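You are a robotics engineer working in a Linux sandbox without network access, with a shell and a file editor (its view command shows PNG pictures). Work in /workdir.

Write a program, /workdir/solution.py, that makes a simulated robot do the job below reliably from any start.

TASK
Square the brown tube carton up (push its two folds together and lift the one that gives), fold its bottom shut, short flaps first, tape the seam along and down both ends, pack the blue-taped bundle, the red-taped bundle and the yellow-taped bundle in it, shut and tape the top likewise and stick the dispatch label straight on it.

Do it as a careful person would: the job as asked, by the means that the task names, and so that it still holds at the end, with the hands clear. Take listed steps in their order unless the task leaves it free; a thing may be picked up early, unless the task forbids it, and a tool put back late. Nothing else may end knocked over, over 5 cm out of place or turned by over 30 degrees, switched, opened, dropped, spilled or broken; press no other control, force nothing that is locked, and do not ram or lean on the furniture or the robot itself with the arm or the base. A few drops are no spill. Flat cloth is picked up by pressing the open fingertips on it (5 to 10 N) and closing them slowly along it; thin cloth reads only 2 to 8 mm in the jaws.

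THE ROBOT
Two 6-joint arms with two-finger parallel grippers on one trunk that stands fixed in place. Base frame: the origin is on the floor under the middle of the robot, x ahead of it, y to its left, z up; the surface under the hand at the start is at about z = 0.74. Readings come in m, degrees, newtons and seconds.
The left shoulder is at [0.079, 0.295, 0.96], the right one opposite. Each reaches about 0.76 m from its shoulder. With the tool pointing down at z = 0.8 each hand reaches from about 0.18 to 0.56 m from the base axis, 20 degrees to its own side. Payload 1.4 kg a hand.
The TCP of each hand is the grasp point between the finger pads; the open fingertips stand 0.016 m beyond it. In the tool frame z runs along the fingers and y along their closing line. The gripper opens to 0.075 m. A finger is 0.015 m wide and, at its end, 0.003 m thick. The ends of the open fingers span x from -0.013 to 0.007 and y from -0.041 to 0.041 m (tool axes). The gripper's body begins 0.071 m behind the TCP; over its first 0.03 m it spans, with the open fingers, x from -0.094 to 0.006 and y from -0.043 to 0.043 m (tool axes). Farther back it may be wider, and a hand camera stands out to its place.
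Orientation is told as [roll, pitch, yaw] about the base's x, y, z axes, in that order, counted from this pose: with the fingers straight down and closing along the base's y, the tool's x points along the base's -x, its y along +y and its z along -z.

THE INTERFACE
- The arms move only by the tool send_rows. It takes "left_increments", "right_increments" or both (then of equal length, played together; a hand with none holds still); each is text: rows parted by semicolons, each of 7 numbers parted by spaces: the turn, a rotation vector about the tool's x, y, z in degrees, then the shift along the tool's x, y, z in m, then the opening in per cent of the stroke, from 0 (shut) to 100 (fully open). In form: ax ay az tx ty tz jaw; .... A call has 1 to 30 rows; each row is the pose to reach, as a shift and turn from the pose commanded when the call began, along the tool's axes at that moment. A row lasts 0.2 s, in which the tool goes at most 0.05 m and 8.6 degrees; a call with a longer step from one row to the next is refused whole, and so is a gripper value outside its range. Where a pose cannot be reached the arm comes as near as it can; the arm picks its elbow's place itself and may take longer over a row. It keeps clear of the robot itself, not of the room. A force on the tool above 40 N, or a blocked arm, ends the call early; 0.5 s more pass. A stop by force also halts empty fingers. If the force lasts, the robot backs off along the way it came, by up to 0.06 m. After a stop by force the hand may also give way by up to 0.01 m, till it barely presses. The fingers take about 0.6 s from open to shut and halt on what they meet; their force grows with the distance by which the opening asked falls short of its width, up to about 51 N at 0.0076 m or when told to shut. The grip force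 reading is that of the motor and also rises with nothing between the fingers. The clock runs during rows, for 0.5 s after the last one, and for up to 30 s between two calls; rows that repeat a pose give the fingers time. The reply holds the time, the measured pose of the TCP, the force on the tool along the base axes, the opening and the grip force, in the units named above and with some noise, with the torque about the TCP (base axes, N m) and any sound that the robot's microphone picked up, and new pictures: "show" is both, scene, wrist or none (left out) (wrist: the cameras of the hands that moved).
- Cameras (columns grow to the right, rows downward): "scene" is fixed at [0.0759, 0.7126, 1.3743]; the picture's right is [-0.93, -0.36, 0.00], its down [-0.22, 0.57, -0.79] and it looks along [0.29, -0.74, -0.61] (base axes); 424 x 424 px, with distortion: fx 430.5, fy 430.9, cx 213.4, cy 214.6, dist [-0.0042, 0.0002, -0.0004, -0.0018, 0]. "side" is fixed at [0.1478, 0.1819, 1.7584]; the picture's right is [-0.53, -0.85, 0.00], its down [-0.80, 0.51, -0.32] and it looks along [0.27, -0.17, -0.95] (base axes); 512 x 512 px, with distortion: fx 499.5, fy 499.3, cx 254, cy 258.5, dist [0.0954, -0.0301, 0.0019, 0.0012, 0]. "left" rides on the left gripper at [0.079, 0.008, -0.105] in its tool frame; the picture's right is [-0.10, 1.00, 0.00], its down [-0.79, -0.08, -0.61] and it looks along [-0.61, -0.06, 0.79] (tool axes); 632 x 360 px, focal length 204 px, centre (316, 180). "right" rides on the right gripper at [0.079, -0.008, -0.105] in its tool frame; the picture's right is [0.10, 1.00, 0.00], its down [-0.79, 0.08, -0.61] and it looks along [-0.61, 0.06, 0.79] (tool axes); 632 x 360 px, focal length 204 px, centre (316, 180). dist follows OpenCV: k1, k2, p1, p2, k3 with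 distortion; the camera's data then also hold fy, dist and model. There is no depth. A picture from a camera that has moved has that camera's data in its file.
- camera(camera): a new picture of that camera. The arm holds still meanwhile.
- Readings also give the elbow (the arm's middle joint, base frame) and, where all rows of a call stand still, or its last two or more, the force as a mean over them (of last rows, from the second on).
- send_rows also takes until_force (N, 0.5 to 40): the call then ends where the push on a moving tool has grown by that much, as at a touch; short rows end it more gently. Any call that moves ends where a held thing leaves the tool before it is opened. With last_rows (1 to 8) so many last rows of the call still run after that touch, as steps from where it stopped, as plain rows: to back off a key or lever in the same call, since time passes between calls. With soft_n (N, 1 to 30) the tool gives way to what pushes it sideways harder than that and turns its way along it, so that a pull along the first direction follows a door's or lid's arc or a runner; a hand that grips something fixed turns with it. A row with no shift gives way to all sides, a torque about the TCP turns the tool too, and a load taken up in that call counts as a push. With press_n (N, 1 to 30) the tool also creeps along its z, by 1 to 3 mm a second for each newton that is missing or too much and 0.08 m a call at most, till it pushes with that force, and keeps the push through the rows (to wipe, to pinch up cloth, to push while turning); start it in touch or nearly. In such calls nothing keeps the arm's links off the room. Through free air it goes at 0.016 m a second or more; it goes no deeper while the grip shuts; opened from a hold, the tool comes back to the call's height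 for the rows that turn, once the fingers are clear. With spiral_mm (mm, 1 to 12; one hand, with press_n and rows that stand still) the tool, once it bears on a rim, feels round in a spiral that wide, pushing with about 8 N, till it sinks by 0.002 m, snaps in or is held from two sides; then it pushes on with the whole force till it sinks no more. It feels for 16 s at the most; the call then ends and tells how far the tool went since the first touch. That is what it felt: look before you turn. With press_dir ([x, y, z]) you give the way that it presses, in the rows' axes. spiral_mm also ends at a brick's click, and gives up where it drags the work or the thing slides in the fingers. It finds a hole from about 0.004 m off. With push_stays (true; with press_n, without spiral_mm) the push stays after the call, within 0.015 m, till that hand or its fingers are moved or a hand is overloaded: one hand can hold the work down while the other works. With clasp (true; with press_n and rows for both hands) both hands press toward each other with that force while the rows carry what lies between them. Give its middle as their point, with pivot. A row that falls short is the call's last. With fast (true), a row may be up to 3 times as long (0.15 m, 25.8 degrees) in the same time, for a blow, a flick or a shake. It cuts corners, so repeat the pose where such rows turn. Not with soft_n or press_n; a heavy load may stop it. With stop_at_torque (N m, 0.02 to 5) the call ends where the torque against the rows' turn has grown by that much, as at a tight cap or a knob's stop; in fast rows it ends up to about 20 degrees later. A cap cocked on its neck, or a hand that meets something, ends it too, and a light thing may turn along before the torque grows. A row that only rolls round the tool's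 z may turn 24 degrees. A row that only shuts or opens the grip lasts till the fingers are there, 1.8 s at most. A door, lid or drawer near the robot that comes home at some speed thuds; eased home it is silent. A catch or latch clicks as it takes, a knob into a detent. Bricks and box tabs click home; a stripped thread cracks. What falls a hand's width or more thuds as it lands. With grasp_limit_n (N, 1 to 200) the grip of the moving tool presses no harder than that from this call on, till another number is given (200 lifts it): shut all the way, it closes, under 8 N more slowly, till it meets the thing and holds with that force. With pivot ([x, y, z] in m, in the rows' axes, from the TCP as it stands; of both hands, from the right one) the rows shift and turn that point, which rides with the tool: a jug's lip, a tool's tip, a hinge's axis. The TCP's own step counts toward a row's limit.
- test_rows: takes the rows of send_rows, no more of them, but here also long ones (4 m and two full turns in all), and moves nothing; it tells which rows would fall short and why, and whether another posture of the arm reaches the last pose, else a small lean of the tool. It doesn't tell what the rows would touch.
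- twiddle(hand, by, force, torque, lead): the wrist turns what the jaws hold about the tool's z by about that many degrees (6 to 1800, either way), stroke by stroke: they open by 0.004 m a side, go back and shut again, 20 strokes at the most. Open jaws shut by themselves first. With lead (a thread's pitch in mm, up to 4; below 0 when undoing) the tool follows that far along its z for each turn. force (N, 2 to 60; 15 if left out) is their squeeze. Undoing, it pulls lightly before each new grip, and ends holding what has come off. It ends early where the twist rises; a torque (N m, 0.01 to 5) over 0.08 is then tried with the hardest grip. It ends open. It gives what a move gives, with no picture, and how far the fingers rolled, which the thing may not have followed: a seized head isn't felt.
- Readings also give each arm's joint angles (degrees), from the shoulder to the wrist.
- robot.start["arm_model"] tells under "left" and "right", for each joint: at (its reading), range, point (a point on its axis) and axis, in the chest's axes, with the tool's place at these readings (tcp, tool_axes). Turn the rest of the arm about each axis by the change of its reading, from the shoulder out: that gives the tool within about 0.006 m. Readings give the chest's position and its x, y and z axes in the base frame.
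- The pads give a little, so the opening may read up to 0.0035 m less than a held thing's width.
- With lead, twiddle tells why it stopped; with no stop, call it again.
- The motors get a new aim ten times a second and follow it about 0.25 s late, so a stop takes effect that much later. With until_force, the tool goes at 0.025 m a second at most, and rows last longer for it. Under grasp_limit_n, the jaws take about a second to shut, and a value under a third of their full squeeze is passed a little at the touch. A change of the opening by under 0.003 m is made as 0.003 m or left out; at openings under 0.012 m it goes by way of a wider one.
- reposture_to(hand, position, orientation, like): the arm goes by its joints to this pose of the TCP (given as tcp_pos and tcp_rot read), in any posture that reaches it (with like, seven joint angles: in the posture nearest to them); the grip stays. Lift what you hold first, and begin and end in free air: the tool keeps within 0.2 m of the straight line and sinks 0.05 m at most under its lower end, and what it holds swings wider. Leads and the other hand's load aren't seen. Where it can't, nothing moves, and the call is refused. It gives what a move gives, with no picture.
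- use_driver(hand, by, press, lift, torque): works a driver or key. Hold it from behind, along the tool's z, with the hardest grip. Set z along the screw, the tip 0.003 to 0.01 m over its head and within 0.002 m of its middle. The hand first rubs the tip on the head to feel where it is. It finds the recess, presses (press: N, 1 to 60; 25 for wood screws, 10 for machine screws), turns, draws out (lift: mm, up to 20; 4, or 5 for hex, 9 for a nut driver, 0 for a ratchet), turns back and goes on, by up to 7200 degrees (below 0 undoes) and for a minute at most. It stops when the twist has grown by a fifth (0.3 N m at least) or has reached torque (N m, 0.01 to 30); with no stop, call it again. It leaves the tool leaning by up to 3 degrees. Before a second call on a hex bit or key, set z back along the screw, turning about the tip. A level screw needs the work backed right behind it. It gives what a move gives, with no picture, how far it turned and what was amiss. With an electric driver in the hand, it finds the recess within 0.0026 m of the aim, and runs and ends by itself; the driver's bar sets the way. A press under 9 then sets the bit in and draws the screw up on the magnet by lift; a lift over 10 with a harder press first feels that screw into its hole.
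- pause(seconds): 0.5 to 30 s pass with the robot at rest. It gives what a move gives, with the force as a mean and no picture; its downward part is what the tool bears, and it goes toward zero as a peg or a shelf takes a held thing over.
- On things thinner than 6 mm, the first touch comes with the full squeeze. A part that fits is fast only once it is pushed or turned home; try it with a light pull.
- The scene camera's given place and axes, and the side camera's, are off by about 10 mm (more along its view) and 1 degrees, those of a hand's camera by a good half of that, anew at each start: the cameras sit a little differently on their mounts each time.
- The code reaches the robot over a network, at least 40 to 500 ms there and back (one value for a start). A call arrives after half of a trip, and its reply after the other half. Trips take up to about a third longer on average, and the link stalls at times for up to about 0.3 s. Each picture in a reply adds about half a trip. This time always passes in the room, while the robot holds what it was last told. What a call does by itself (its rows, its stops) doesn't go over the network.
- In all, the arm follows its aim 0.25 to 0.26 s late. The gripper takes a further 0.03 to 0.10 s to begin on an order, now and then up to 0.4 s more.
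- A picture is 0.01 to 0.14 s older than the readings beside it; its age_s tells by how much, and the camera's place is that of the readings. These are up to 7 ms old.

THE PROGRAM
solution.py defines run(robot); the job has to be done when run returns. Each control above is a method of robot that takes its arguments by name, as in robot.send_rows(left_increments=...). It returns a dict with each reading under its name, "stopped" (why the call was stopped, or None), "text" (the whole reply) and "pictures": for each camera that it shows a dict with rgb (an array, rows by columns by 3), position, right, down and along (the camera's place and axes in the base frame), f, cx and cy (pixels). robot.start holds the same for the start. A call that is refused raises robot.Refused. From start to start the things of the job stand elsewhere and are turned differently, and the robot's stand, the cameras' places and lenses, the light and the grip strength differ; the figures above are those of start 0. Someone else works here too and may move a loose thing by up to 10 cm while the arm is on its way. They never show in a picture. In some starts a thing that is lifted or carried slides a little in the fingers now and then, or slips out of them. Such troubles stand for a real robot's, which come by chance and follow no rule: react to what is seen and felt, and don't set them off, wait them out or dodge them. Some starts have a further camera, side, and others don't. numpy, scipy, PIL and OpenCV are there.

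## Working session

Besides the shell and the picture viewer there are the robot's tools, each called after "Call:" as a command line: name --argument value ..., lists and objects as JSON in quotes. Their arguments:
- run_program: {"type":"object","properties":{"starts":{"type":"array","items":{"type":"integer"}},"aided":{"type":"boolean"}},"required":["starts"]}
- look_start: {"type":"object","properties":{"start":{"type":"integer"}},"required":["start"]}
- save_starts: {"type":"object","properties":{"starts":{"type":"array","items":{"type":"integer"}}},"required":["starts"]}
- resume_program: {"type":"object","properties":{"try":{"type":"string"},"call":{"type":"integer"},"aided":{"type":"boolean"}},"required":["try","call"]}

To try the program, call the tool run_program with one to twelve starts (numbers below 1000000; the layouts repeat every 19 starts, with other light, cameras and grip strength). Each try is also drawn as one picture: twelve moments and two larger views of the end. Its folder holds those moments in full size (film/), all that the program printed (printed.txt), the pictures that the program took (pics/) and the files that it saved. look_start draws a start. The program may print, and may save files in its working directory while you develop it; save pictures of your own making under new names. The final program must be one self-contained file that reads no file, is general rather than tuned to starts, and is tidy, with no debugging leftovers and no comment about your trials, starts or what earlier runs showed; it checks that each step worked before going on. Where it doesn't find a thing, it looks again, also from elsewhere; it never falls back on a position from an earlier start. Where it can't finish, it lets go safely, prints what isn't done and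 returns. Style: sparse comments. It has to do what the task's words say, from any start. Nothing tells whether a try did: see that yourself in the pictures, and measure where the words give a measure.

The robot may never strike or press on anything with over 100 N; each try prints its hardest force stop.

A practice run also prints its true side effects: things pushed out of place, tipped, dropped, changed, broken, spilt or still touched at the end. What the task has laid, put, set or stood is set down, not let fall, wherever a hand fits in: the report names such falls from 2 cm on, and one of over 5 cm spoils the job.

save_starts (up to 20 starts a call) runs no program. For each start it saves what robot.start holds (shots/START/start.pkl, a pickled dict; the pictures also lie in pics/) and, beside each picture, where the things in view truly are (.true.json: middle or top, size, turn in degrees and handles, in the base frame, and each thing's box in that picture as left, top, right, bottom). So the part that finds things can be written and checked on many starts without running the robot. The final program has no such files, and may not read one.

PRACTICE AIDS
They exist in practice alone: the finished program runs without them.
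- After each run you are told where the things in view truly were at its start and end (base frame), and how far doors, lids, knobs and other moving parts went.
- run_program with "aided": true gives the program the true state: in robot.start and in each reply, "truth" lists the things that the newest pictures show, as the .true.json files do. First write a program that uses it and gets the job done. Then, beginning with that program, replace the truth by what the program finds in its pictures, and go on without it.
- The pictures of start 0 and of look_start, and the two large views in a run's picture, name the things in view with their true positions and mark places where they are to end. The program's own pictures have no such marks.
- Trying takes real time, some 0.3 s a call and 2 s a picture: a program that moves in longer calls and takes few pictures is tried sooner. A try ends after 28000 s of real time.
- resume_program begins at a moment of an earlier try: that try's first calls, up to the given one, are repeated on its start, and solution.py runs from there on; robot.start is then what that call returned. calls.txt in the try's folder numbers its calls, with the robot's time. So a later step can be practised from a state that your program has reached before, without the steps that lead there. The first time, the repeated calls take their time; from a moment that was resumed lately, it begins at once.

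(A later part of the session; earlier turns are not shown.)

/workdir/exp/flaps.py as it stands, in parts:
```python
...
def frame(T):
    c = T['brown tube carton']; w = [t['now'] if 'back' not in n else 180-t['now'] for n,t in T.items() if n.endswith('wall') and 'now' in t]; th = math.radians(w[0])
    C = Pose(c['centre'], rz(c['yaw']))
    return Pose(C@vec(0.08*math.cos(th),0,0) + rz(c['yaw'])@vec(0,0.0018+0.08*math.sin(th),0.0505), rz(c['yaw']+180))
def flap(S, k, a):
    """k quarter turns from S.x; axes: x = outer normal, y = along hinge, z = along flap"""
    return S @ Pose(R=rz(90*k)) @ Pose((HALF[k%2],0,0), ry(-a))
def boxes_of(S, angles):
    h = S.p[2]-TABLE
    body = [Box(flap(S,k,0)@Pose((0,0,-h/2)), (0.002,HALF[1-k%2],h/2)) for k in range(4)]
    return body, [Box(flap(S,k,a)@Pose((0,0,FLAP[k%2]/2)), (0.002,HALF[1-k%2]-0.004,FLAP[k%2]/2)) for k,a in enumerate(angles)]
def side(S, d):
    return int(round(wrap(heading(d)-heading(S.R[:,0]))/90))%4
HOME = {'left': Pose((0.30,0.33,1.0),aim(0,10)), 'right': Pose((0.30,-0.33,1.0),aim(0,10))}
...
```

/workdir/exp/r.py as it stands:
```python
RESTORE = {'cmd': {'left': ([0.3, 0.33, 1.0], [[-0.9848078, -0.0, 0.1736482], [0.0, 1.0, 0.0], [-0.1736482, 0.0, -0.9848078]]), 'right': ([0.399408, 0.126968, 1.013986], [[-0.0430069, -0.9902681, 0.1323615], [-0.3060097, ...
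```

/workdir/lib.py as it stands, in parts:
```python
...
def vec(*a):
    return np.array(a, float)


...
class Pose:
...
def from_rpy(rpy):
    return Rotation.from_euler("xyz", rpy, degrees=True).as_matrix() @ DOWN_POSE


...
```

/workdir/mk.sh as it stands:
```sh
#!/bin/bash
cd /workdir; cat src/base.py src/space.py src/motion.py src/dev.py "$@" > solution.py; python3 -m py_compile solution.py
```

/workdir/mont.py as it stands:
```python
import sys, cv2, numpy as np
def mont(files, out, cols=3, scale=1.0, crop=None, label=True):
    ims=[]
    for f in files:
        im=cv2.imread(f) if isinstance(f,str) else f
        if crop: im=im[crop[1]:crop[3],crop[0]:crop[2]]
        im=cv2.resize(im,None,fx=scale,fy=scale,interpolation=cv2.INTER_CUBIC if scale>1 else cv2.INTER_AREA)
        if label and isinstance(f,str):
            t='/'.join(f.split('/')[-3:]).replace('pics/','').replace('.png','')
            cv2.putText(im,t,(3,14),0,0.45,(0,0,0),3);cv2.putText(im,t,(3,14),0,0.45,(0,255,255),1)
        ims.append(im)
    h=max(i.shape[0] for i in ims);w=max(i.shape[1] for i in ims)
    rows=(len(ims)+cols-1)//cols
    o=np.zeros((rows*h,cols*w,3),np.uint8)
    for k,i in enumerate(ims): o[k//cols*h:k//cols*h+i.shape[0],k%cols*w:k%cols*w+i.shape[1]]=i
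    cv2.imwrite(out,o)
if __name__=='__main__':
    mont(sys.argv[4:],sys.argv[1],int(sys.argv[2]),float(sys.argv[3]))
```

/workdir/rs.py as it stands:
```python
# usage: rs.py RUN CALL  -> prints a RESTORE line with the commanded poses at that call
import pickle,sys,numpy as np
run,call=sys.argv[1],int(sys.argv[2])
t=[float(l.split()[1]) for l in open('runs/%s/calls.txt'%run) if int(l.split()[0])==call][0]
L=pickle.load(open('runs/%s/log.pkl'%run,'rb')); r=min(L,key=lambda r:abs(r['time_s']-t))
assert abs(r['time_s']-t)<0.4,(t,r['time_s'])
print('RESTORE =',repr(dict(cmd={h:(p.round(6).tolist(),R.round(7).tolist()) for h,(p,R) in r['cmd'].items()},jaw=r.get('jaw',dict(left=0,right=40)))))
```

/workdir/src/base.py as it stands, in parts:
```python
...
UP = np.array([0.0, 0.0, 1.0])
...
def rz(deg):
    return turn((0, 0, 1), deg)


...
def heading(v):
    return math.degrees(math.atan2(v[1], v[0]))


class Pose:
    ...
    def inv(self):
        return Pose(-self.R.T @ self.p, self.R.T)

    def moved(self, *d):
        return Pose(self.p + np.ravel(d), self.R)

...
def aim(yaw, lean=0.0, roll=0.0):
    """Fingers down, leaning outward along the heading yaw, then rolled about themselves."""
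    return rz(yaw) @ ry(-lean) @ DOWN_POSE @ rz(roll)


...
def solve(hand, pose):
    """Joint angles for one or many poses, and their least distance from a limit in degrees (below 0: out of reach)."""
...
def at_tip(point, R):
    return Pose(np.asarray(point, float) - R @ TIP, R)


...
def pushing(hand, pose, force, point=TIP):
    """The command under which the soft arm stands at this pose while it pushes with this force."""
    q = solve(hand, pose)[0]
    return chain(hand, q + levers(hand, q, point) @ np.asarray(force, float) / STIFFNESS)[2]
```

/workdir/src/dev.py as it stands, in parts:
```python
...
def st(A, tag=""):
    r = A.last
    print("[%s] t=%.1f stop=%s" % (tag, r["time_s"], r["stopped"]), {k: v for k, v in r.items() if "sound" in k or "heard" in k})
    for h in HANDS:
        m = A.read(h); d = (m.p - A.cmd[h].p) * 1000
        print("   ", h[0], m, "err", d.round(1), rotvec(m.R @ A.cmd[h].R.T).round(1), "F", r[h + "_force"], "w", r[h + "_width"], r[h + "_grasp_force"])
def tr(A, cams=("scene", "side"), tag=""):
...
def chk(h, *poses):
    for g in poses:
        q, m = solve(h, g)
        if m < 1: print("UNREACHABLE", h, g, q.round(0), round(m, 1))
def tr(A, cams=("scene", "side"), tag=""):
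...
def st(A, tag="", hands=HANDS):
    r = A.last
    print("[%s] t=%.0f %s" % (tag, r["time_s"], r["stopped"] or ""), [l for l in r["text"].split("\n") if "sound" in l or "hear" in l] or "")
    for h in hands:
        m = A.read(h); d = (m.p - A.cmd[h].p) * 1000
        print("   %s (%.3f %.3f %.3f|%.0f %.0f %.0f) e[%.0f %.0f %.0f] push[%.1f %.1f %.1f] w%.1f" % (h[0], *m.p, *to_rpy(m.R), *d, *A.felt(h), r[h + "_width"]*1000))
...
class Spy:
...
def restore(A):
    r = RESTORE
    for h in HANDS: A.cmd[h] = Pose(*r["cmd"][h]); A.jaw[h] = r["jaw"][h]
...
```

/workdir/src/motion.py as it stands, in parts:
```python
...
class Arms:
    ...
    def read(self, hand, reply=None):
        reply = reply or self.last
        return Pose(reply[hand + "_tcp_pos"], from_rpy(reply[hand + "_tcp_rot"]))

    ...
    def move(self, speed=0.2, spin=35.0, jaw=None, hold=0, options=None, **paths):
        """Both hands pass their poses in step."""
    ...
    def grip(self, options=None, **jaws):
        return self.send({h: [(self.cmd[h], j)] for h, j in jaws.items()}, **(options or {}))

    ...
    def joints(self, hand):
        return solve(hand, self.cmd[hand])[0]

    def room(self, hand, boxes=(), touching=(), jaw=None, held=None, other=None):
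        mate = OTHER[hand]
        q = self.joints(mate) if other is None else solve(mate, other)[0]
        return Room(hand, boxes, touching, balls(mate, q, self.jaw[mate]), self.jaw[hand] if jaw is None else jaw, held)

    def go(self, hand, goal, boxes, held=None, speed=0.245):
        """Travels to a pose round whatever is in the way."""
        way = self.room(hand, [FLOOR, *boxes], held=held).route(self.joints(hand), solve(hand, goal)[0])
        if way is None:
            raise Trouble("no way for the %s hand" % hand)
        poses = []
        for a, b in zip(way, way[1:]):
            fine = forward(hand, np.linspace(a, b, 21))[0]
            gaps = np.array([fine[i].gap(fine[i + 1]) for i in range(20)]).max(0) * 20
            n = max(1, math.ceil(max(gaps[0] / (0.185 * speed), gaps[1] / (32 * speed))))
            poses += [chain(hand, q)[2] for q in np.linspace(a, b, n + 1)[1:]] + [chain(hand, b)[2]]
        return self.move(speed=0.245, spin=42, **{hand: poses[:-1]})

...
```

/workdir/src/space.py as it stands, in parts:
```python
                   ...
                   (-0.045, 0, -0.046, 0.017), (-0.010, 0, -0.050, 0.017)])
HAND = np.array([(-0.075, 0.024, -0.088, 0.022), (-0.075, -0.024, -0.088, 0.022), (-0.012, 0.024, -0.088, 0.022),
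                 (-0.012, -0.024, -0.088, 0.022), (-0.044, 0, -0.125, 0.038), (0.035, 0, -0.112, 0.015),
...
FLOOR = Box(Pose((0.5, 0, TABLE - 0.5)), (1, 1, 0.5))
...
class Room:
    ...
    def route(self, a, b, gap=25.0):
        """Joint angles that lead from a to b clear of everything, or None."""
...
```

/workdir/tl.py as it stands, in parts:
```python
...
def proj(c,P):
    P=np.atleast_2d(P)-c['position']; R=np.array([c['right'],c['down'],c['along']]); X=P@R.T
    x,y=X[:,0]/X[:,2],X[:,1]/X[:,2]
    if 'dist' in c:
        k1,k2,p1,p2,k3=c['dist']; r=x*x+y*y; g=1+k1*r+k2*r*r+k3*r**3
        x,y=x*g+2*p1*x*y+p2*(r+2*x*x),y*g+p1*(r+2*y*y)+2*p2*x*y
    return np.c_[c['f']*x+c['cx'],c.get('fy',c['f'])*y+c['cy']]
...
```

View /workdir/v/a.png

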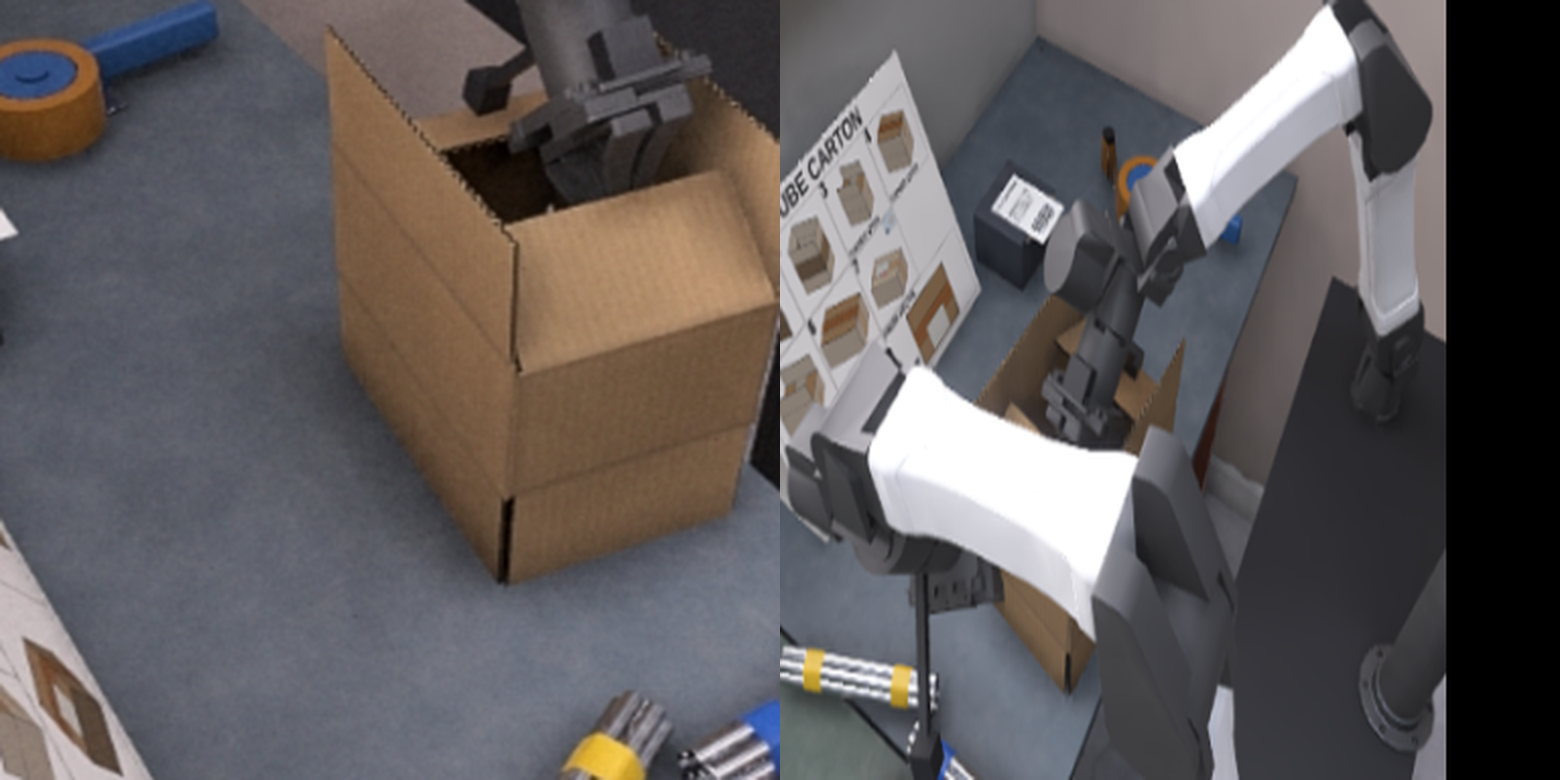

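```bash
cd /workdir && cat tl.py | head -40; cat > t.py <<'E'
from lib import *
import tl, pickle, json
L=pickle.load(open('runs/059_start5/log.pkl','rb')); r=L[-2]
P=Pose(r['right_tcp_pos'],from_rpy(r['right_tcp_rot'])); print(P)
cam=json.load(open('shots/5/pics/000_side.json')); print(cam)
im=cv2.imread('runs/059_start5/pics/168_side.png'); s=5
im=cv2.resize(im[90:250,250:410],None,fx=s,fy=s,interpolation=cv2.INTER_CUBIC); im=(255*(im/255.)**0.7).astype(np.uint8)
def pr(p):
    d=np.array(p)-cam['position']; z=d@cam['along']; return np.array([cam['cx']+cam['f']*(d@cam['right'])/z, cam['cy']+cam['f']*(d@cam['down'])/z])
for n,p in dict(cam=(0.079,-0.008,-0.105),tip=(0,0,0.016),h1=(-0.094,0.043,-0.071),h2=(-0.094,-0.043,-0.071),b1=(0.006,0.043,-0.071),b2=(0.006,-0.043,-0.071),w=(-0.044,0,-0.1663)).items():
    u=((pr(P@vec(*p))-(250,90)+.5)*s).astype(int); cv2.circle(im,tuple(u),4,(0,255,0),-1); cv2.putText(im,n,tuple(u+5),0,0.6,(0,255,255),1)
for p in ((0.474+0.013,0.015+0.12,1.003),(0.474-0.013,0.015-0.12,1.003),(0.311-0.013,0.042-0.12,1.003)):
    u=((pr(p)-(250,90)+.5)*s).astype(int); cv2.circle(im,tuple(u),4,(0,0,255),-1)
cv2.imwrite('v/a.png',im)
E
python3 t.py
```

```text
import pickle,json,sys,glob,os
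import numpy as np, cv2
exec(open('/workdir/src/base.py').read())
from mont import mont
np.set_printoptions(precision=4,suppress=True,linewidth=200)
def proj(c,P):
    P=np.atleast_2d(P)-c['position']; R=np.array([c['right'],c['down'],c['along']]); X=P@R.T
    x,y=X[:,0]/X[:,2],X[:,1]/X[:,2]
    if 'dist' in c:
        k1,k2,p1,p2,k3=c['dist']; r=x*x+y*y; g=1+k1*r+k2*r*r+k3*r**3
        x,y=x*g+2*p1*x*y+p2*(r+2*x*x),y*g+p1*(r+2*y*y)+2*p2*x*y
    return np.c_[c['f']*x+c['cx'],c.get('fy',c['f'])*y+c['cy']]
def truth(r): return {x['name']:x for x in r.get('truth') or []}
def poly(im,pts,s=1,col=(0,255,0),closed=True):
    cv2.polylines(im,[np.round((np.array(pts)+0.5)*s*8-4).astype(np.int32)],closed,col,1,cv2.LINE_AA,3)
def loadpic(path):
    c=json.load(open(path.replace('.png','.json'))); c={k:(np.array(v) if isinstance(v,list) else v) for k,v in c.items()}; c['rgb']=cv2.imread(path)[:,:,::-1].copy(); return c
def tri(obs,x0=(0.3,0,0.8)):
    r=least_squares(lambda P:np.concatenate([proj(c,P)[0]-np.array(u) for c,u in obs]),x0); return r.x,np.abs(r.fun).max()
def onz(c,u,z):
    r=least_squares(lambda P:proj(c,vec(P[0],P[1],z))[0]-np.array(u),(c['position']+c['along']*(z-c['position'][2])/c['along'][2])[:2]); return r.x
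def rect(c,frame,x0,x1,y0,y1,z,res):
    xs=np.arange(x0,x1,res); ys=np.arange(y1,y0,-res); X,Y=np.meshgrid(xs,ys)
    P=frame@np.c_[X.ravel(),Y.ravel(),0*X.ravel()]; P[:,2]=z
    u=proj(c,P).astype(np.float32).reshape(*X.shape,2)
    return cv2.remap(c['rgb'][:,:,::-1].copy(),u[...,0],u[...,1],cv2.INTER_CUBIC)
(0.3743 0.0765 0.9171 | 1.9 -44.9 83.0)
{'position': [0.8568, 0.6215, 1.4763], 'right': [-0.8523, 0.5231, 0.0], 'down': [0.3662, 0.5967, -0.7141], 'along': [-0.3735, -0.6086, -0.7001], 'f': 509.5, 'cx': 254.0, 'cy': 258.5, 'fy': 509.4, 'dist': [0.0954, -0.0301, 0.0019, 0.0012, 0], 'model': 'radial', 'age_s': 0.112}
```

View /workdir/v/a.png

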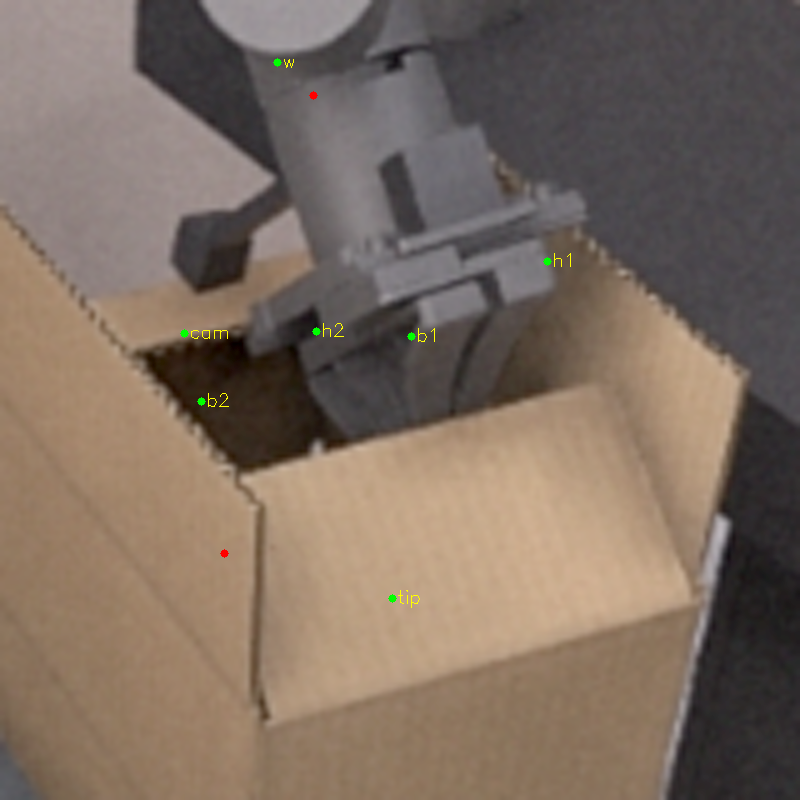

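```bash
cd /workdir && python3 - <<'E'
s=open('src/space.py').read()
a=s.index('HAND = np.array'); b=s.index('ARM_GAP')
s=s[:a]+'''HAND = np.array([(x, y, -0.088, 0.022) for x in (-0.075, -0.012) for y in (-0.024, 0.024)]
                + [(x, y, -0.105, 0.012) for x in (-0.07, -0.02) for y in (-0.053, 0.053)]
                + [(-0.044, 0, -0.125, 0.038), (0.04, 0, -0.125, 0.012), (0.086, 0, -0.113, 0.022)])
'''+s[b:]
open('src/space.py','w').write(s)
m=open('src/motion.py').read()
m=m.replace('''        way = self.room(hand, [FLOOR, *boxes], held=held).route(self.joints(hand), solve(hand, goal)[0])
''','''        end, margin = solve(hand, goal)
        way = self.room(hand, [FLOOR, *boxes], held=held).route(self.joints(hand), end) if margin > 0 else None
''')
open('src/motion.py','w').write(m)
E
cat src/base.py src/space.py > lib.py
python3 rs.py 046_start5 101 > exp/r.py && cat >> exp/flaps.py <<'E'
EDGE = vec(0.007,0,-0.012); LENS = vec(0.085,0,-0.103)
def toward(S, d): return S@Pose(R=rz(90*side(S,d)))
def ramp(A, w, S, ang):
    body, fl = boxes_of(S,ang); R = aim(heading(S.R[:,0])-3,72)
    def at(a, f=0, up=0):
        return pushing(w, Pose(flap(S,0,a)@vec(0,0,0.074)+UP*up-R@EDGE, R), f*R[:,0], EDGE)
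    A.go(w, at(0,up=0.04), body+fl); A.move(**{w:at(0,up=0.01)}, speed=0.1)
    A.move(**{w:[at(a,f) for a,f in ((0,3),(10,5),(20,6),(35,7),(50,7),(65,7),(80,7))]}, speed=0.05)
    A.move(**{w:[at(a) for a in (65,45,25)]+[at(10,up=0.03)]}, speed=0.1)
E
cat > exp/x.py <<'E'
def run(robot):
    robot = Spy(robot); A = Arms(robot); restore(A)
    A.move(right=A.cmd['right'].moved(0,-0.08,0.03)); A.grip(left=40,right=0)
    S = toward(frame(tr(A,('scene','side'))), vec(0,1,0)); body, fl = boxes_of(S,[0]*4)
    A.go('left', HOME['left'], body+fl); ramp(A,'right',S,[0]*4)
    S = toward(frame(tr(A,('scene','side'))), vec(0,1,0)); u = S.R[:,0]
    body, fl = boxes_of(S,[55,0,0,0]); n = flap(S,3,0).R[:,0]
    def hold(a, lean, f=0, out=0, r=0.058):
        F = flap(S,2,a); R = aim(heading(u), lean); g = Pose(F@vec(0.002+out,0,r)-n*0.015-R@LENS, R); chk('right',g)
        return pushing('right', g, -f*F.R[:,0], LENS)
    best = max((min(solve('left',flap(S,3,a)@flap(S,3,0).inv()@at_tip(flap(S,3,0)@vec(0,0,0.058)+u*0.088+UP*up, aim(heading(-u),l)))[1] for a,up in ((0,0.045),(0,0),(40,0),(75,0))),l) for l in range(60,86,3)); print(best)
    G = flap(S,3,0).inv()@at_tip(flap(S,3,0)@vec(0,0,0.058)+u*0.088, aim(heading(-u),best[1]))
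    A.go('right', hold(0,72,out=0.03), body+fl)
    A.go('left', (flap(S,3,0)@G).moved(0,0,0.045), body+fl); A.move(left=flap(S,3,0)@G, speed=0.06); A.grip(left=0); st(A,'pinch'); tr(A,('side',))
    for ws in (((0,72,0),(10,72,2),(30,72,4)),((50,75,4),(70,78,4),(85,78,4)),((90,62,4),),((95,46,5),),((100,40,5),)):
        A.move(right=[hold(*w) for w in ws], speed=0.05, spin=20); st(A,str(ws[-1]),['right']); tr(A,('side',))
    for aa in ((10,20),(30,40)):
        A.move(left=[pushing('left',flap(S,3,a)@G,(0,0,-2)) for a in aa], speed=0.05, spin=20); st(A,str(aa),['left']); tr(A,('side',))
    A.move(right=[hold(90,46).moved(0,0,0.03).moved(-n*0.015),hold(90,46).moved(-u*0.05-n*0.03+UP*0.1)], speed=0.1); tr(A,('side',))
    for aa in ((50,60),(70,80)):
        A.move(left=[pushing('left',flap(S,3,a)@G,(0,0,-2)) for a in aa], speed=0.05, spin=20); st(A,str(aa),['left']); tr(A,('side',))
E
./mk.sh exp/r.py exp/flaps.py exp/x.py
```

```text
(no output)
```

Call:
resume_program --try "046_start5" --call 101 --aided true

```text
start 5: the program ran to its end; ended at 222 s after 36 calls; force stops 0; side effects: tube carton back bottom is still touched; picture: runs/060_start5/film.png
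truly, at the start (base frame, m): brown tube carton middle [0.46, -0.09, 0.742], turned -90.0 degrees; blue-taped bundle middle [0.435, 0.068, 0.758], turned 86.0 degrees; brown tube carton inside top [0.415, -0.09, 0.823], turned -90.0 degrees; red-taped bundle middle [0.426, 0.141, 0.758], turned -94.0 degrees; yellow-taped bundle middle [0.574, 0.281, 0.758], turned -51.0 degrees; dispatch label middle [0.685, -0.3, 0.815], turned -90.0 degrees; brown tube carton front bottom flap middle [0.369, -0.09, 0.742], turned to 0.0 degrees (shut 90.0, open 0.0); brown tube carton left bottom flap middle [0.373, -0.05, 0.748], turned to 0.0 degrees (shut 90.0, open 0.0); brown tube carton back bottom flap middle [0.369, -0.25, 0.751], turned to 0.0 degrees (shut 90.0, open 0.0); brown tube carton left wall middle [0.46, -0.05, 0.748], turned to 2.0 degrees (shut 90.0, open 0.0); brown tube carton back wall middle [0.46, -0.25, 0.751], turned to 178.0 degrees (shut 90.0, open 0.0); brown tube carton front top flap middle [0.551, -0.09, 0.742], turned to 0.0 degrees (shut 90.0, open 0.0); brown tube carton left top flap middle [0.547, -0.05, 0.748], turned to 0.0 degrees (shut 90.0, open 0.0); brown tube carton back top flap middle [0.551, -0.25, 0.751], turned to 0.0 degrees (shut 90.0, open 0.0); leaflet middle [0.0, 0.799, 0.873], turned 0.0 degrees
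truly, at the end (base frame, m): brown tube carton middle [0.248, -0.04, 0.816], turned -96.0 degrees; blue-taped bundle middle [0.37, 0.31, 0.758], turned 90.0 degrees; brown tube carton inside top [0.305, -0.023, 0.887], turned -96.0 degrees; red-taped bundle middle [0.368, 0.38, 0.758], turned -90.0 degrees; yellow-taped bundle middle [0.58, 0.308, 0.758], turned -66.0 degrees; dispatch label middle [0.685, -0.3, 0.815], turned -90.0 degrees; brown tube carton back bottom flap middle [0.36, -0.004, 0.959], turned to 3.3 degrees (shut 90.0, open 0.0); brown tube carton left bottom flap middle [0.303, 0.072, 0.884], turned to 50.3 degrees (shut 90.0, open 0.0); brown tube carton left wall middle [0.334, 0.079, 0.811], turned to 90.4 degrees (shut 90.0, open 0.0); brown tube carton back wall middle [0.398, -0.032, 0.88], turned to 89.5 degrees (shut 90.0, open 0.0); brown tube carton right bottom flap middle [0.282, -0.106, 0.949], turned to 31.2 degrees (shut 90.0, open 0.0); brown tube carton front bottom flap middle [0.211, -0.012, 0.894], turned to -1.4 degrees (shut 90.0, open 0.0); brown tube carton left top flap middle [0.351, 0.105, 0.77], turned to -108.4 degrees (shut 90.0, open 0.0); brown tube carton back top flap middle [0.442, -0.06, 0.806], turned to -13.6 degrees (shut 90.0, open 0.0); brown tube carton right wall middle [0.312, -0.152, 0.885], turned to 90.4 degrees (shut 90.0, open 0.0); brown tube carton front top flap middle [0.277, -0.069, 0.734], turned to -10.1 degrees (shut 90.0, open 0.0)
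truly, parts that move: brown tube carton front bottom flap turns from 90 (shut) to 0 (open) degrees: 0 at the start, -11.1 to 0.2 on the way, -1.4 at the end; brown tube carton left bottom flap turns from 90 (shut) to 0 (open) degrees: 0 at the start, 0 to 103.6 on the way, 50.3 at the end; brown tube carton back bottom flap turns from 90 (shut) to 0 (open) degrees: 0 at the start, -3 to 3.3 on the way, 3.3 at the end; brown tube carton left wall turns from 90 (shut) to 0 (open) degrees: 2 at the start, 2 to 90.4 on the way, 90.4 at the end; brown tube carton back wall turns from 90 (shut) to 0 (open) degrees: 178 at the start, 89.5 to 178 on the way, 89.5 at the end; brown tube carton front top flap turns from 90 (shut) to 0 (open) degrees: 0 at the start, -10.2 to 8.4 on the way, -10.1 at the end; brown tube carton left top flap turns from 90 (shut) to 0 (open) degrees: 0 at the start, -108.4 to 0.1 on the way, -108.4 at the end; brown tube carton back top flap turns from 90 (shut) to 0 (open) degrees: 0 at the start, -13.6 to 1.3 on the way, -13.6 at the end
81 rb=1 rt=0 rw=81
   <8 send_rows> the right wrist leant on something, up to 6 N
   T  ([0.299, 0.033, 0.871], -95.0, 90) [0.38, 0.026, 0.916] kb=1 kt=1 kw=92 fb=-2 ft=-0 lb=53 lt=0 lw=88 rb=1 rw=88
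(np.float64(7.514292221750452), 69)
[pinch] t=200  
   l (0.471 0.120 0.986|2 -69 -96) e[1 1 3] push[-0.6 -0.0 0.3] w2.6
   r (0.364 -0.005 1.031|-2 -72 87) e[1 1 2] push[-0.2 -0.1 0.1] w0.0
   T  ([0.298, 0.033, 0.871], -95.0, 90) [0.38, 0.027, 0.916] kb=1 kt=1 kw=92 fb=-2 ft=-0 lb=53 lt=0 lw=88 rb=1 rw=88
[(30, 72, 4)] t=202  
   r (0.368 0.051 1.026|-2 -72 86) e[5 -8 5] push[0.1 5.1 -1.2] w0.0
   T  ([0.3, 0.041, 0.871], -95.0, 90) None kb=1 kt=1 kw=95 fb=-3 ft=-0 lb=53 lt=0 lw=85 rb=13 rt=0 rw=85
[(85, 78, 4)] t=204  
   r (0.383 0.064 1.017|-4 -79 85) e[18 -10 46] push[1.5 13.3 -4.2] w0.0
   T  ([0.305, 0.066, 0.871], -93.0, 90) None kb=-1 kt=1 kw=100 fb=-11 ft=-1 lb=54 lt=0 lw=80 rb=18 rt=0 rw=80
[(90, 62, 4)] t=206  
   r (0.382 0.069 0.948|1 -59 80) e[17 -16 15] push[0.9 11.2 -6.1] w0.0
   T  ([0.304, 0.066, 0.871], -93.0, 90) None kb=-1 kt=1 kw=100 fb=-11 ft=-0 lb=53 lt=0 lw=80 rb=19 rt=0 rw=80
[(95, 46, 5)] t=208  
   r (0.377 0.062 0.912|2 -42 80) e[12 -25 22] push[2.4 12.9 -12.0] w0.0
   T  ([0.301, 0.066, 0.871], -93.0, 90) None kb=-2 kt=-1 kw=100 fb=-10 ft=2 lb=53 lt=0 lw=80 rb=27 rt=0 rw=80
[(100, 40, 5)] t=210  
   r (0.376 0.058 0.900|1 -36 80) e[12 -26 28] push[2.3 12.4 -13.6] w0.0
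   T  ([0.3, 0.066, 0.871], -93.0, 90) None kb=-3 kt=-1 kw=100 fb=-9 ft=2 lb=53 lt=0 lw=80 rb=30 rt=0 rw=80
[(10, 20)] t=212  
   l (0.452 0.148 0.983|29 -66 -115) e[5 25 14] push[7.8 -16.9 -10.4] w9.6
   T  ([0.286, 0.066, 0.871], -90.0, 90) [0.368, 0.066, 0.916] kb=-2 kt=-1 kw=98 fb=-7 ft=7 lb=52 lt=0 lw=82 rb=31 rw=82
[(30, 40)] t=214  
   l (0.449 0.150 0.983|64 -50 -145) e[20 25 26] push[9.1 -18.6 -9.2] w22.1
   T  ([0.284, 0.066, 0.871], -89.0, 90) [0.365, 0.066, 0.916] kb=-2 kt=-1 kw=98 fb=-6 ft=8 lb=52 lt=0 lw=82 rb=31 rw=82
   T  ([0.272, 0.016, 0.871], -89.0, 89) [0.353, 0.017, 0.917] kb=3 kt=-1 kw=90 fb=-1 ft=8 lb=50 lt=0 lw=90 rb=32 rw=90
[(50, 60)] t=220  
   l (0.390 0.109 0.974|84 -36 -173) e[-24 -17 33] push[12.8 -7.9 -6.4] w18.5
   T  ([0.255, -0.023, 0.844], -90.0, 76) None kb=3 kt=-1 kw=90 fb=-1 ft=-3 lb=50 lt=-66 lw=90 rb=31 rt=3 rw=90
[(70, 80)] t=222  
   l (0.369 0.108 0.942|89 -22 -177) e[-39 -17 21] push[16.6 -10.5 -0.6] w21.5
   T  ([0.248, -0.04, 0.816], -96.0, 66) None kb=3 kt=-14 kw=90 fb=-1 ft=-10 lb=50 lt=-108 lw=90 rb=31 rt=26 rw=90
```

```bash
cd /workdir
python3 rs.py 057_start5 119 > exp/r.py && cat > exp/x.py <<'E'
def run(robot):
    robot = Spy(robot); A = Arms(robot); restore(A)
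    A.grip(left=40,right=0)
    S = toward(frame(tr(A,('scene','side'))), vec(0,1,0)); u = S.R[:,0]
    body, fl = boxes_of(S,[55,0,40,0]); n = flap(S,3,0).R[:,0]
    def hold(a, lean, f=0, out=0, r=0.058):
        F = flap(S,2,a); R = aim(heading(u), lean); g = Pose(F@vec(0.002+out,0,r)-n*0.015-R@LENS, R); chk('right',g)
        return pushing('right', g, -f*F.R[:,0], LENS)
    best = max((min(solve('left',flap(S,3,a)@flap(S,3,0).inv()@at_tip(flap(S,3,0)@vec(0,0,0.058)+u*0.088+UP*up, aim(heading(-u),l)))[1] for a,up in ((0,0.045),(0,0),(40,0),(75,0))),l) for l in range(60,86,3)); print(best)
    G = flap(S,3,0).inv()@at_tip(flap(S,3,0)@vec(0,0,0.058)+u*0.088, aim(heading(-u),best[1]))
    A.go('right', hold(40,72,out=0.035), body+fl)
    A.go('left', (flap(S,3,0)@G).moved(0,0,0.045), body+fl); A.move(left=flap(S,3,0)@G, speed=0.06); A.grip(left=0); st(A,'pinch'); tr(A,('side',))
    for ws in (((40,72,0),(55,75,3),(70,78,4),(85,78,4)),((90,62,4),),((95,46,5),),((100,40,5),)):
        A.move(right=[hold(*w) for w in ws], speed=0.05, spin=20); st(A,str(ws[-1]),['right']); T=tr(A,('side',))
    if min(T['brown tube carton %s bottom flap'%s]['now'] for s in ('left','right'))<85: return
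    for aa in ((0,10,20),(30,40)):
        A.move(left=[pushing('left',flap(S,3,a)@G,(0,0,-7)) for a in aa], speed=0.05, spin=20); st(A,str(aa),['left']); tr(A,('side',))
    A.move(right=[hold(90,46).moved(0,0,0.03).moved(-n*0.015),hold(90,46).moved(-u*0.05-n*0.03+UP*0.1)], speed=0.1); tr(A,('side',))
    for aa in ((50,60),(70,80)):
        A.move(left=[pushing('left',flap(S,3,a)@G,(0,0,-7)) for a in aa], speed=0.05, spin=20); st(A,str(aa),['left']); tr(A,('side',))
E
./mk.sh exp/r.py exp/flaps.py exp/x.py
```

```text
(no output)
```

Call:
resume_program --try "057_start5" --call 119 --aided true

```text
start 5: the program ran to its end; ended at 239 s after 26 calls; force stops 0; side effects: tube carton back bottom is still touched; picture: runs/061_start5/film.png
truly, at the start (base frame, m): brown tube carton middle [0.46, -0.09, 0.742], turned -90.0 degrees; blue-taped bundle middle [0.435, 0.068, 0.758], turned 86.0 degrees; brown tube carton inside top [0.415, -0.09, 0.823], turned -90.0 degrees; red-taped bundle middle [0.426, 0.141, 0.758], turned -94.0 degrees; yellow-taped bundle middle [0.574, 0.281, 0.758], turned -51.0 degrees; dispatch label middle [0.685, -0.3, 0.815], turned -90.0 degrees; brown tube carton front bottom flap middle [0.369, -0.09, 0.742], turned to 0.0 degrees (shut 90.0, open 0.0); brown tube carton left bottom flap middle [0.373, -0.05, 0.748], turned to 0.0 degrees (shut 90.0, open 0.0); brown tube carton back bottom flap middle [0.369, -0.25, 0.751], turned to 0.0 degrees (shut 90.0, open 0.0); brown tube carton left wall middle [0.46, -0.05, 0.748], turned to 2.0 degrees (shut 90.0, open 0.0); brown tube carton back wall middle [0.46, -0.25, 0.751], turned to 178.0 degrees (shut 90.0, open 0.0); brown tube carton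 front top flap middle [0.551, -0.09, 0.742], turned to 0.0 degrees (shut 90.0, open 0.0); brown tube carton left top flap middle [0.547, -0.05, 0.748], turned to 0.0 degrees (shut 90.0, open 0.0); brown tube carton back top flap middle [0.551, -0.25, 0.751], turned to 0.0 degrees (shut 90.0, open 0.0); leaflet middle [0.0, 0.799, 0.873], turned 0.0 degrees
truly, at the end (base frame, m): brown tube carton middle [0.308, 0.03, 0.871], turned -95.0 degrees; blue-taped bundle middle [0.37, 0.31, 0.758], turned 90.0 degrees; brown tube carton inside top [0.389, 0.023, 0.916], turned -95.0 degrees; red-taped bundle middle [0.368, 0.38, 0.758], turned -90.0 degrees; yellow-taped bundle middle [0.58, 0.308, 0.758], turned -66.0 degrees; dispatch label middle [0.685, -0.3, 0.815], turned -90.0 degrees; brown tube carton left bottom flap middle [0.394, 0.101, 0.919], turned to 88.6 degrees (shut 90.0, open 0.0); brown tube carton front bottom flap middle [0.308, 0.03, 0.963], turned to 0.1 degrees (shut 90.0, open 0.0); brown tube carton left wall middle [0.399, 0.141, 0.871], turned to 87.6 degrees (shut 90.0, open 0.0); brown tube carton back bottom flap middle [0.43, 0.013, 0.93], turned to 79.3 degrees (shut 90.0, open 0.0); brown tube carton back wall middle [0.47, 0.01, 0.871], turned to 92.4 degrees (shut 90.0, open 0.0); brown tube carton right bottom flap middle [0.384, -0.061, 0.919], turned to 89.5 degrees (shut 90.0, open 0.0); brown tube carton left top flap middle [0.399, 0.141, 0.784], turned to 0.1 degrees (shut 90.0, open 0.0); brown tube carton back top flap middle [0.47, 0.01, 0.78], turned to -0.1 degrees (shut 90.0, open 0.0); brown tube carton right wall middle [0.379, -0.102, 0.871], turned to 87.6 degrees (shut 90.0, open 0.0); brown tube carton front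 top flap middle [0.309, 0.03, 0.78], turned to 1.1 degrees (shut 90.0, open 0.0)
truly, parts that move: brown tube carton front bottom flap turns from 90 (shut) to 0 (open) degrees: 0 at the start, 0 to 0.1 on the way, 0.1 at the end; brown tube carton left bottom flap turns from 90 (shut) to 0 (open) degrees: 0 at the start, 0 to 128.7 on the way, 88.6 at the end; brown tube carton back bottom flap turns from 90 (shut) to 0 (open) degrees: 0 at the start, -1.4 to 79.3 on the way, 79.3 at the end; brown tube carton left wall turns from 90 (shut) to 0 (open) degrees: 2 at the start, 2 to 87.6 on the way, 87.6 at the end; brown tube carton back wall turns from 90 (shut) to 0 (open) degrees: 178 at the start, 92.4 to 178 on the way, 92.4 at the end; brown tube carton front top flap turns from 90 (shut) to 0 (open) degrees: 0 at the start, -0.2 to 1.6 on the way, 1.1 at the end; brown tube carton left top flap turns from 90 (shut) to 0 (open) degrees: 0 at the start, 0 to 0.1 on the way, 0.1 at the end; brown tube carton back top flap turns from 90 (shut) to 0 (open) degrees: 0 at the start, -0.5 to 1.1 on the way, -0.1 at the end
   T  ([0.31, 0.029, 0.871], -95.0, 90) [0.391, 0.022, 0.916] kb=-1 kt=1 kw=92 fb=0 ft=-0 lb=55 lt=0 lw=88 rb=40 rw=88
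(np.float64(6.704596649581447), 72)
[pinch] t=218  
   l (0.484 0.117 0.984|0 -72 -95) e[2 2 1] push[-0.1 -0.9 -0.3] w2.6
   r (0.379 0.032 1.036|-0 -72 85) e[2 1 -3] push[-0.8 -1.7 0.7] w0.0
   T  ([0.31, 0.029, 0.871], -95.0, 90) [0.391, 0.022, 0.916] kb=1 kt=1 kw=93 fb=0 ft=-0 lb=55 lt=0 lw=87 rb=40 rw=87
[(85, 78, 4)] t=221  
   r (0.382 0.071 1.003|2 -78 83) e[6 1 33] push[1.1 5.1 -2.7] w0.0
   T  ([0.31, 0.03, 0.871], -95.0, 90) [0.391, 0.023, 0.916] kb=1 kt=1 kw=92 fb=0 ft=-0 lb=55 lt=0 lw=88 rb=70 rw=88
[(90, 62, 4)] t=223  
   r (0.382 0.087 0.956|0 -63 85) e[5 6 23] push[0.4 2.3 -3.1] w0.0
   T  ([0.31, 0.03, 0.871], -95.0, 90) [0.391, 0.023, 0.916] kb=1 kt=1 kw=92 fb=0 ft=-0 lb=66 lt=0 lw=88 rb=85 rw=88
[(95, 46, 5)] t=225  
   r (0.382 0.093 0.921|0 -48 85) e[7 10 31] push[1.0 2.7 -6.2] w0.0
   T  ([0.31, 0.03, 0.871], -95.0, 90) [0.391, 0.023, 0.916] kb=1 kt=1 kw=92 fb=0 ft=-0 lb=110 lt=0 lw=88 rb=86 rw=88
[(100, 40, 5)] t=226  
   r (0.383 0.093 0.901|0 -43 85) e[8 12 30] push[0.7 1.3 -6.0] w0.0
   T  ([0.31, 0.03, 0.871], -95.0, 90) [0.391, 0.023, 0.916] kb=1 kt=1 kw=92 fb=0 ft=-0 lb=128 lt=0 lw=88 rb=92 rw=88
[(0, 10, 20)] t=230  
   l (0.464 0.121 0.977|48 -63 -139) e[11 -7 35] push[0.3 -1.7 -7.0] w2.6
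   T  ([0.31, 0.03, 0.871], -95.0, 90) [0.391, 0.023, 0.916] kb=20 kt=1 kw=92 fb=0 ft=-0 lb=128 lt=0 lw=88 rb=92 rw=88
[(30, 40)] t=232  
   l (0.446 0.122 0.965|68 -47 -156) e[14 -6 36] push[-0.1 -1.0 -6.4] w2.6
   T  ([0.31, 0.03, 0.871], -95.0, 90) [0.391, 0.023, 0.916] kb=40 kt=1 kw=92 fb=0 ft=0 lb=129 lt=0 lw=88 rb=92 rw=88
   T  ([0.31, 0.03, 0.871], -95.0, 90) [0.391, 0.023, 0.916] kb=40 kt=1 kw=92 fb=0 ft=0 lb=84 lt=0 lw=88 rb=89 rw=88
[(50, 60)] t=237  
   l (0.431 0.123 0.948|79 -30 -163) e[14 -3 35] push[0.6 -1.3 -5.0] w2.6
   T  ([0.307, 0.03, 0.871], -95.0, 90) [0.389, 0.023, 0.916] kb=59 kt=-0 kw=92 fb=0 ft=2 lb=86 lt=0 lw=88 rb=89 rw=88
[(70, 80)] t=239  
   l (0.424 0.123 0.927|86 -11 -166) e[12 0 31] push[-0.5 -0.5 -5.1] w2.6
   T  ([0.308, 0.03, 0.871], -95.0, 90) [0.389, 0.023, 0.916] kb=79 kt=-0 kw=92 fb=0 ft=1 lb=89 lt=0 lw=88 rb=90 rw=88
```

```bash
cd /workdir
sed -n '/^def run/,$p' runs/050_start5/solution.py; cat runs/050_start5/printed.txt | cut -c1-420; grep send_rows runs/061_start5/calls.txt | tail -1
```

```text
def run(robot):
    robot = Spy(robot); A = Arms(robot); restore(A)
    G = Pose((0.493,-0.498,0.769), rz(5)); N = Pose((-0.062,-0.017,-0.006), aim(0,10))
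    g = G@N; A.grip(right=70); A.move(right=[g.moved(0,0,0.08), g.moved(0,0,0.03)], speed=0.15); A.exact('right', g); A.grip(right=0)
    G2 = Pose((0.44,-0.40,0.769), rz(70)); H = N.inv()
    A.move(right=[loaded('right',(G.blend(G2,t)@N).moved(0,0,0.03),H) for t in (0,0.33,0.66,1)]+[G2@N], speed=0.08); A.grip(right=70)
    A.move(right=(G2@N).moved(0,0,0.09)); T = truth(robot.camera(camera='right')); t = T['blue tape gun']; print(t)
    S = frame(tr(A,('scene','side'))); print(S)
    def face(side, a, f=0, r=0.066, out=0):
        s, c = math.sin(math.radians(a)), math.cos(math.radians(a))
        p = S@vec(side*0.0, side*(0.082-r*s+(0.003+out)*c), 0.002+r*c+(0.003+out)*s)
        n = S.R@vec(0,side,0); h = 'left' if n[1]>0 else 'right'
        g = at_tip(p, aim(-85*np.sign(n[1]), 58)); chk(h,g)
        return pushing(h, g, f*(-n*c-UP*s))
    L = 1 if S.R[1,1]>0 else -1
    A.grip(left=40,right=40); A.swing(right=face(-L,0,out=0.05), left=face(L,0,out=0.05))
    A.move(right=face(-L,0,out=0.008), left=face(L,0,out=0.008), speed=0.1); st(A,'at'); tr(A,('side',))
    for aa,f in (((0,),3),((10,20),5),((30,45),7),((60,75),8),((90,),10),((90,),14)):
        A.move(right=[face(-L,a,f) for a in aa], left=[face(L,a,f) for a in aa], speed=0.05); st(A,str(aa[-1])); tr(A,('side',))
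    A.move(right=[face(-L,a) for a in (70,50,30,10)], left=[face(L,a) for a in (70,50,30,10)], speed=0.08); tr(A,('side',))
{'name': 'blue tape gun', 'centre': [0.438, -0.402, 0.769], 'size': [0.307, 0.125, 0.058], 'yaw': 68.0, 'tilt': 0, 'foot_top_z': [0.74, 0.798], 'handles': [[0.419, -0.495, 0.769]]}
   T  ([0.424, 0.048, 0.871], 179.0, 90) [0.422, -0.033, 0.916] kb=-1 kt=1 kw=93 fb=-0 ft=0 lb=70 rb=39 rw=87
Traceback (most recent call last):
  File "solution.py", line 466, in run
    S = frame(tr(A,('scene','side'))); print(S)
  File "solution.py", line 454, in frame
    c = T['brown tube carton']; th = math.radians(T['brown tube carton left wall']['now'])
                                                  ~^^^^^^^^^^^^^^^^^^^^^^^^^^^^^^^
KeyError: 'brown tube carton left wall'
144 239.0 s send_rows
```

```bash
cd /workdir && ls runs/050_start5/pics runs/031_start4/pics runs/034_start4/pics| grep png | tr '\n' ' '; ls v | tr '\n' ' '
```

```text
000_left.png 000_right.png 000_scene.png 000_side.png 003_right.png 009_right.png 012_right.png 014_right.png 016_right.png 019_right.png 020_left.png 021_scene.png 039_right.png 046_left.png 048_left.png 055_left.png 057_left.png 064_left.png 066_left.png 073_left.png 075_left.png 203_right.png 204_scene.png 205_side.png a.png b.png c.png layouts.png 
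```

```bash
cd /workdir && python3 - <<'E'
import cv2,numpy as np
a=cv2.imread('runs/050_start5/pics/203_right.png'); b=cv2.imread('runs/031_start4/pics/003_right.png')
o=np.vstack([cv2.resize(x,None,fx=1.9,fy=1.9,interpolation=cv2.INTER_CUBIC) for x in (a,b)]); cv2.imwrite('v/a.png',(255*(o/255.)**0.75).astype(np.uint8))
E
cat exp/g3.py
```

```text
def run(robot):
    robot = Spy(robot); A = Arms(robot); restore(A)
    G=Pose((0.443,-0.398,0.769),rz(5)); g = G @ Pose((-0.062,-0.017,-0.006), aim(0,20)); H=g.inv()@G
    N = H@vec(0.145,-0.046,0)
    def at(x, z, h, f=(0,0,0), head=102):
        P = gunpose((x,-0.10,z), head, h) @ H.inv(); chk('right',P)
        return loaded('right', P, H, f)
    def rep(tag):
        m = A.read('right'); print(tag, 'roller', m@N, 'F', A.force('right'), A.last['stopped']); robot.camera(camera='left')
    L = Pose((0.45,0.02,0.80), tool_axes((0,-1,-1.5),(0,1,-1)))
    A.move(right=at(0.38,0.764,60,(0,0,-6)), left=L, speed=0.06)
    A.move(right=at(0.46,0.764,60,(0,0,-6)), speed=0.04); rep('back60')
    A.move(right=at(0.47,0.78,25), speed=0.1); A.move(right=at(0.48,0.764,25,(0,0,-6)), speed=0.04)
    A.move(right=at(0.44,0.764,25,(0,0,-6)), speed=0.04); rep('h25')
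    A.move(right=at(0.46,0.78,70), speed=0.1); A.move(right=at(0.46,0.764,70,(0,0,-22)), speed=0.04)
    A.move(right=at(0.40,0.764,70,(0,0,-22)), speed=0.1); rep('hard')
    A.move(right=at(0.56,0.79,50), left=L.moved(0.05,0,0), speed=0.1); A.move(right=at(0.58,0.755,50,(0,0,-6)), speed=0.04)
    A.move(right=at(0.54,0.755,50,(0,0,-6)), speed=0.04); rep('table')
```

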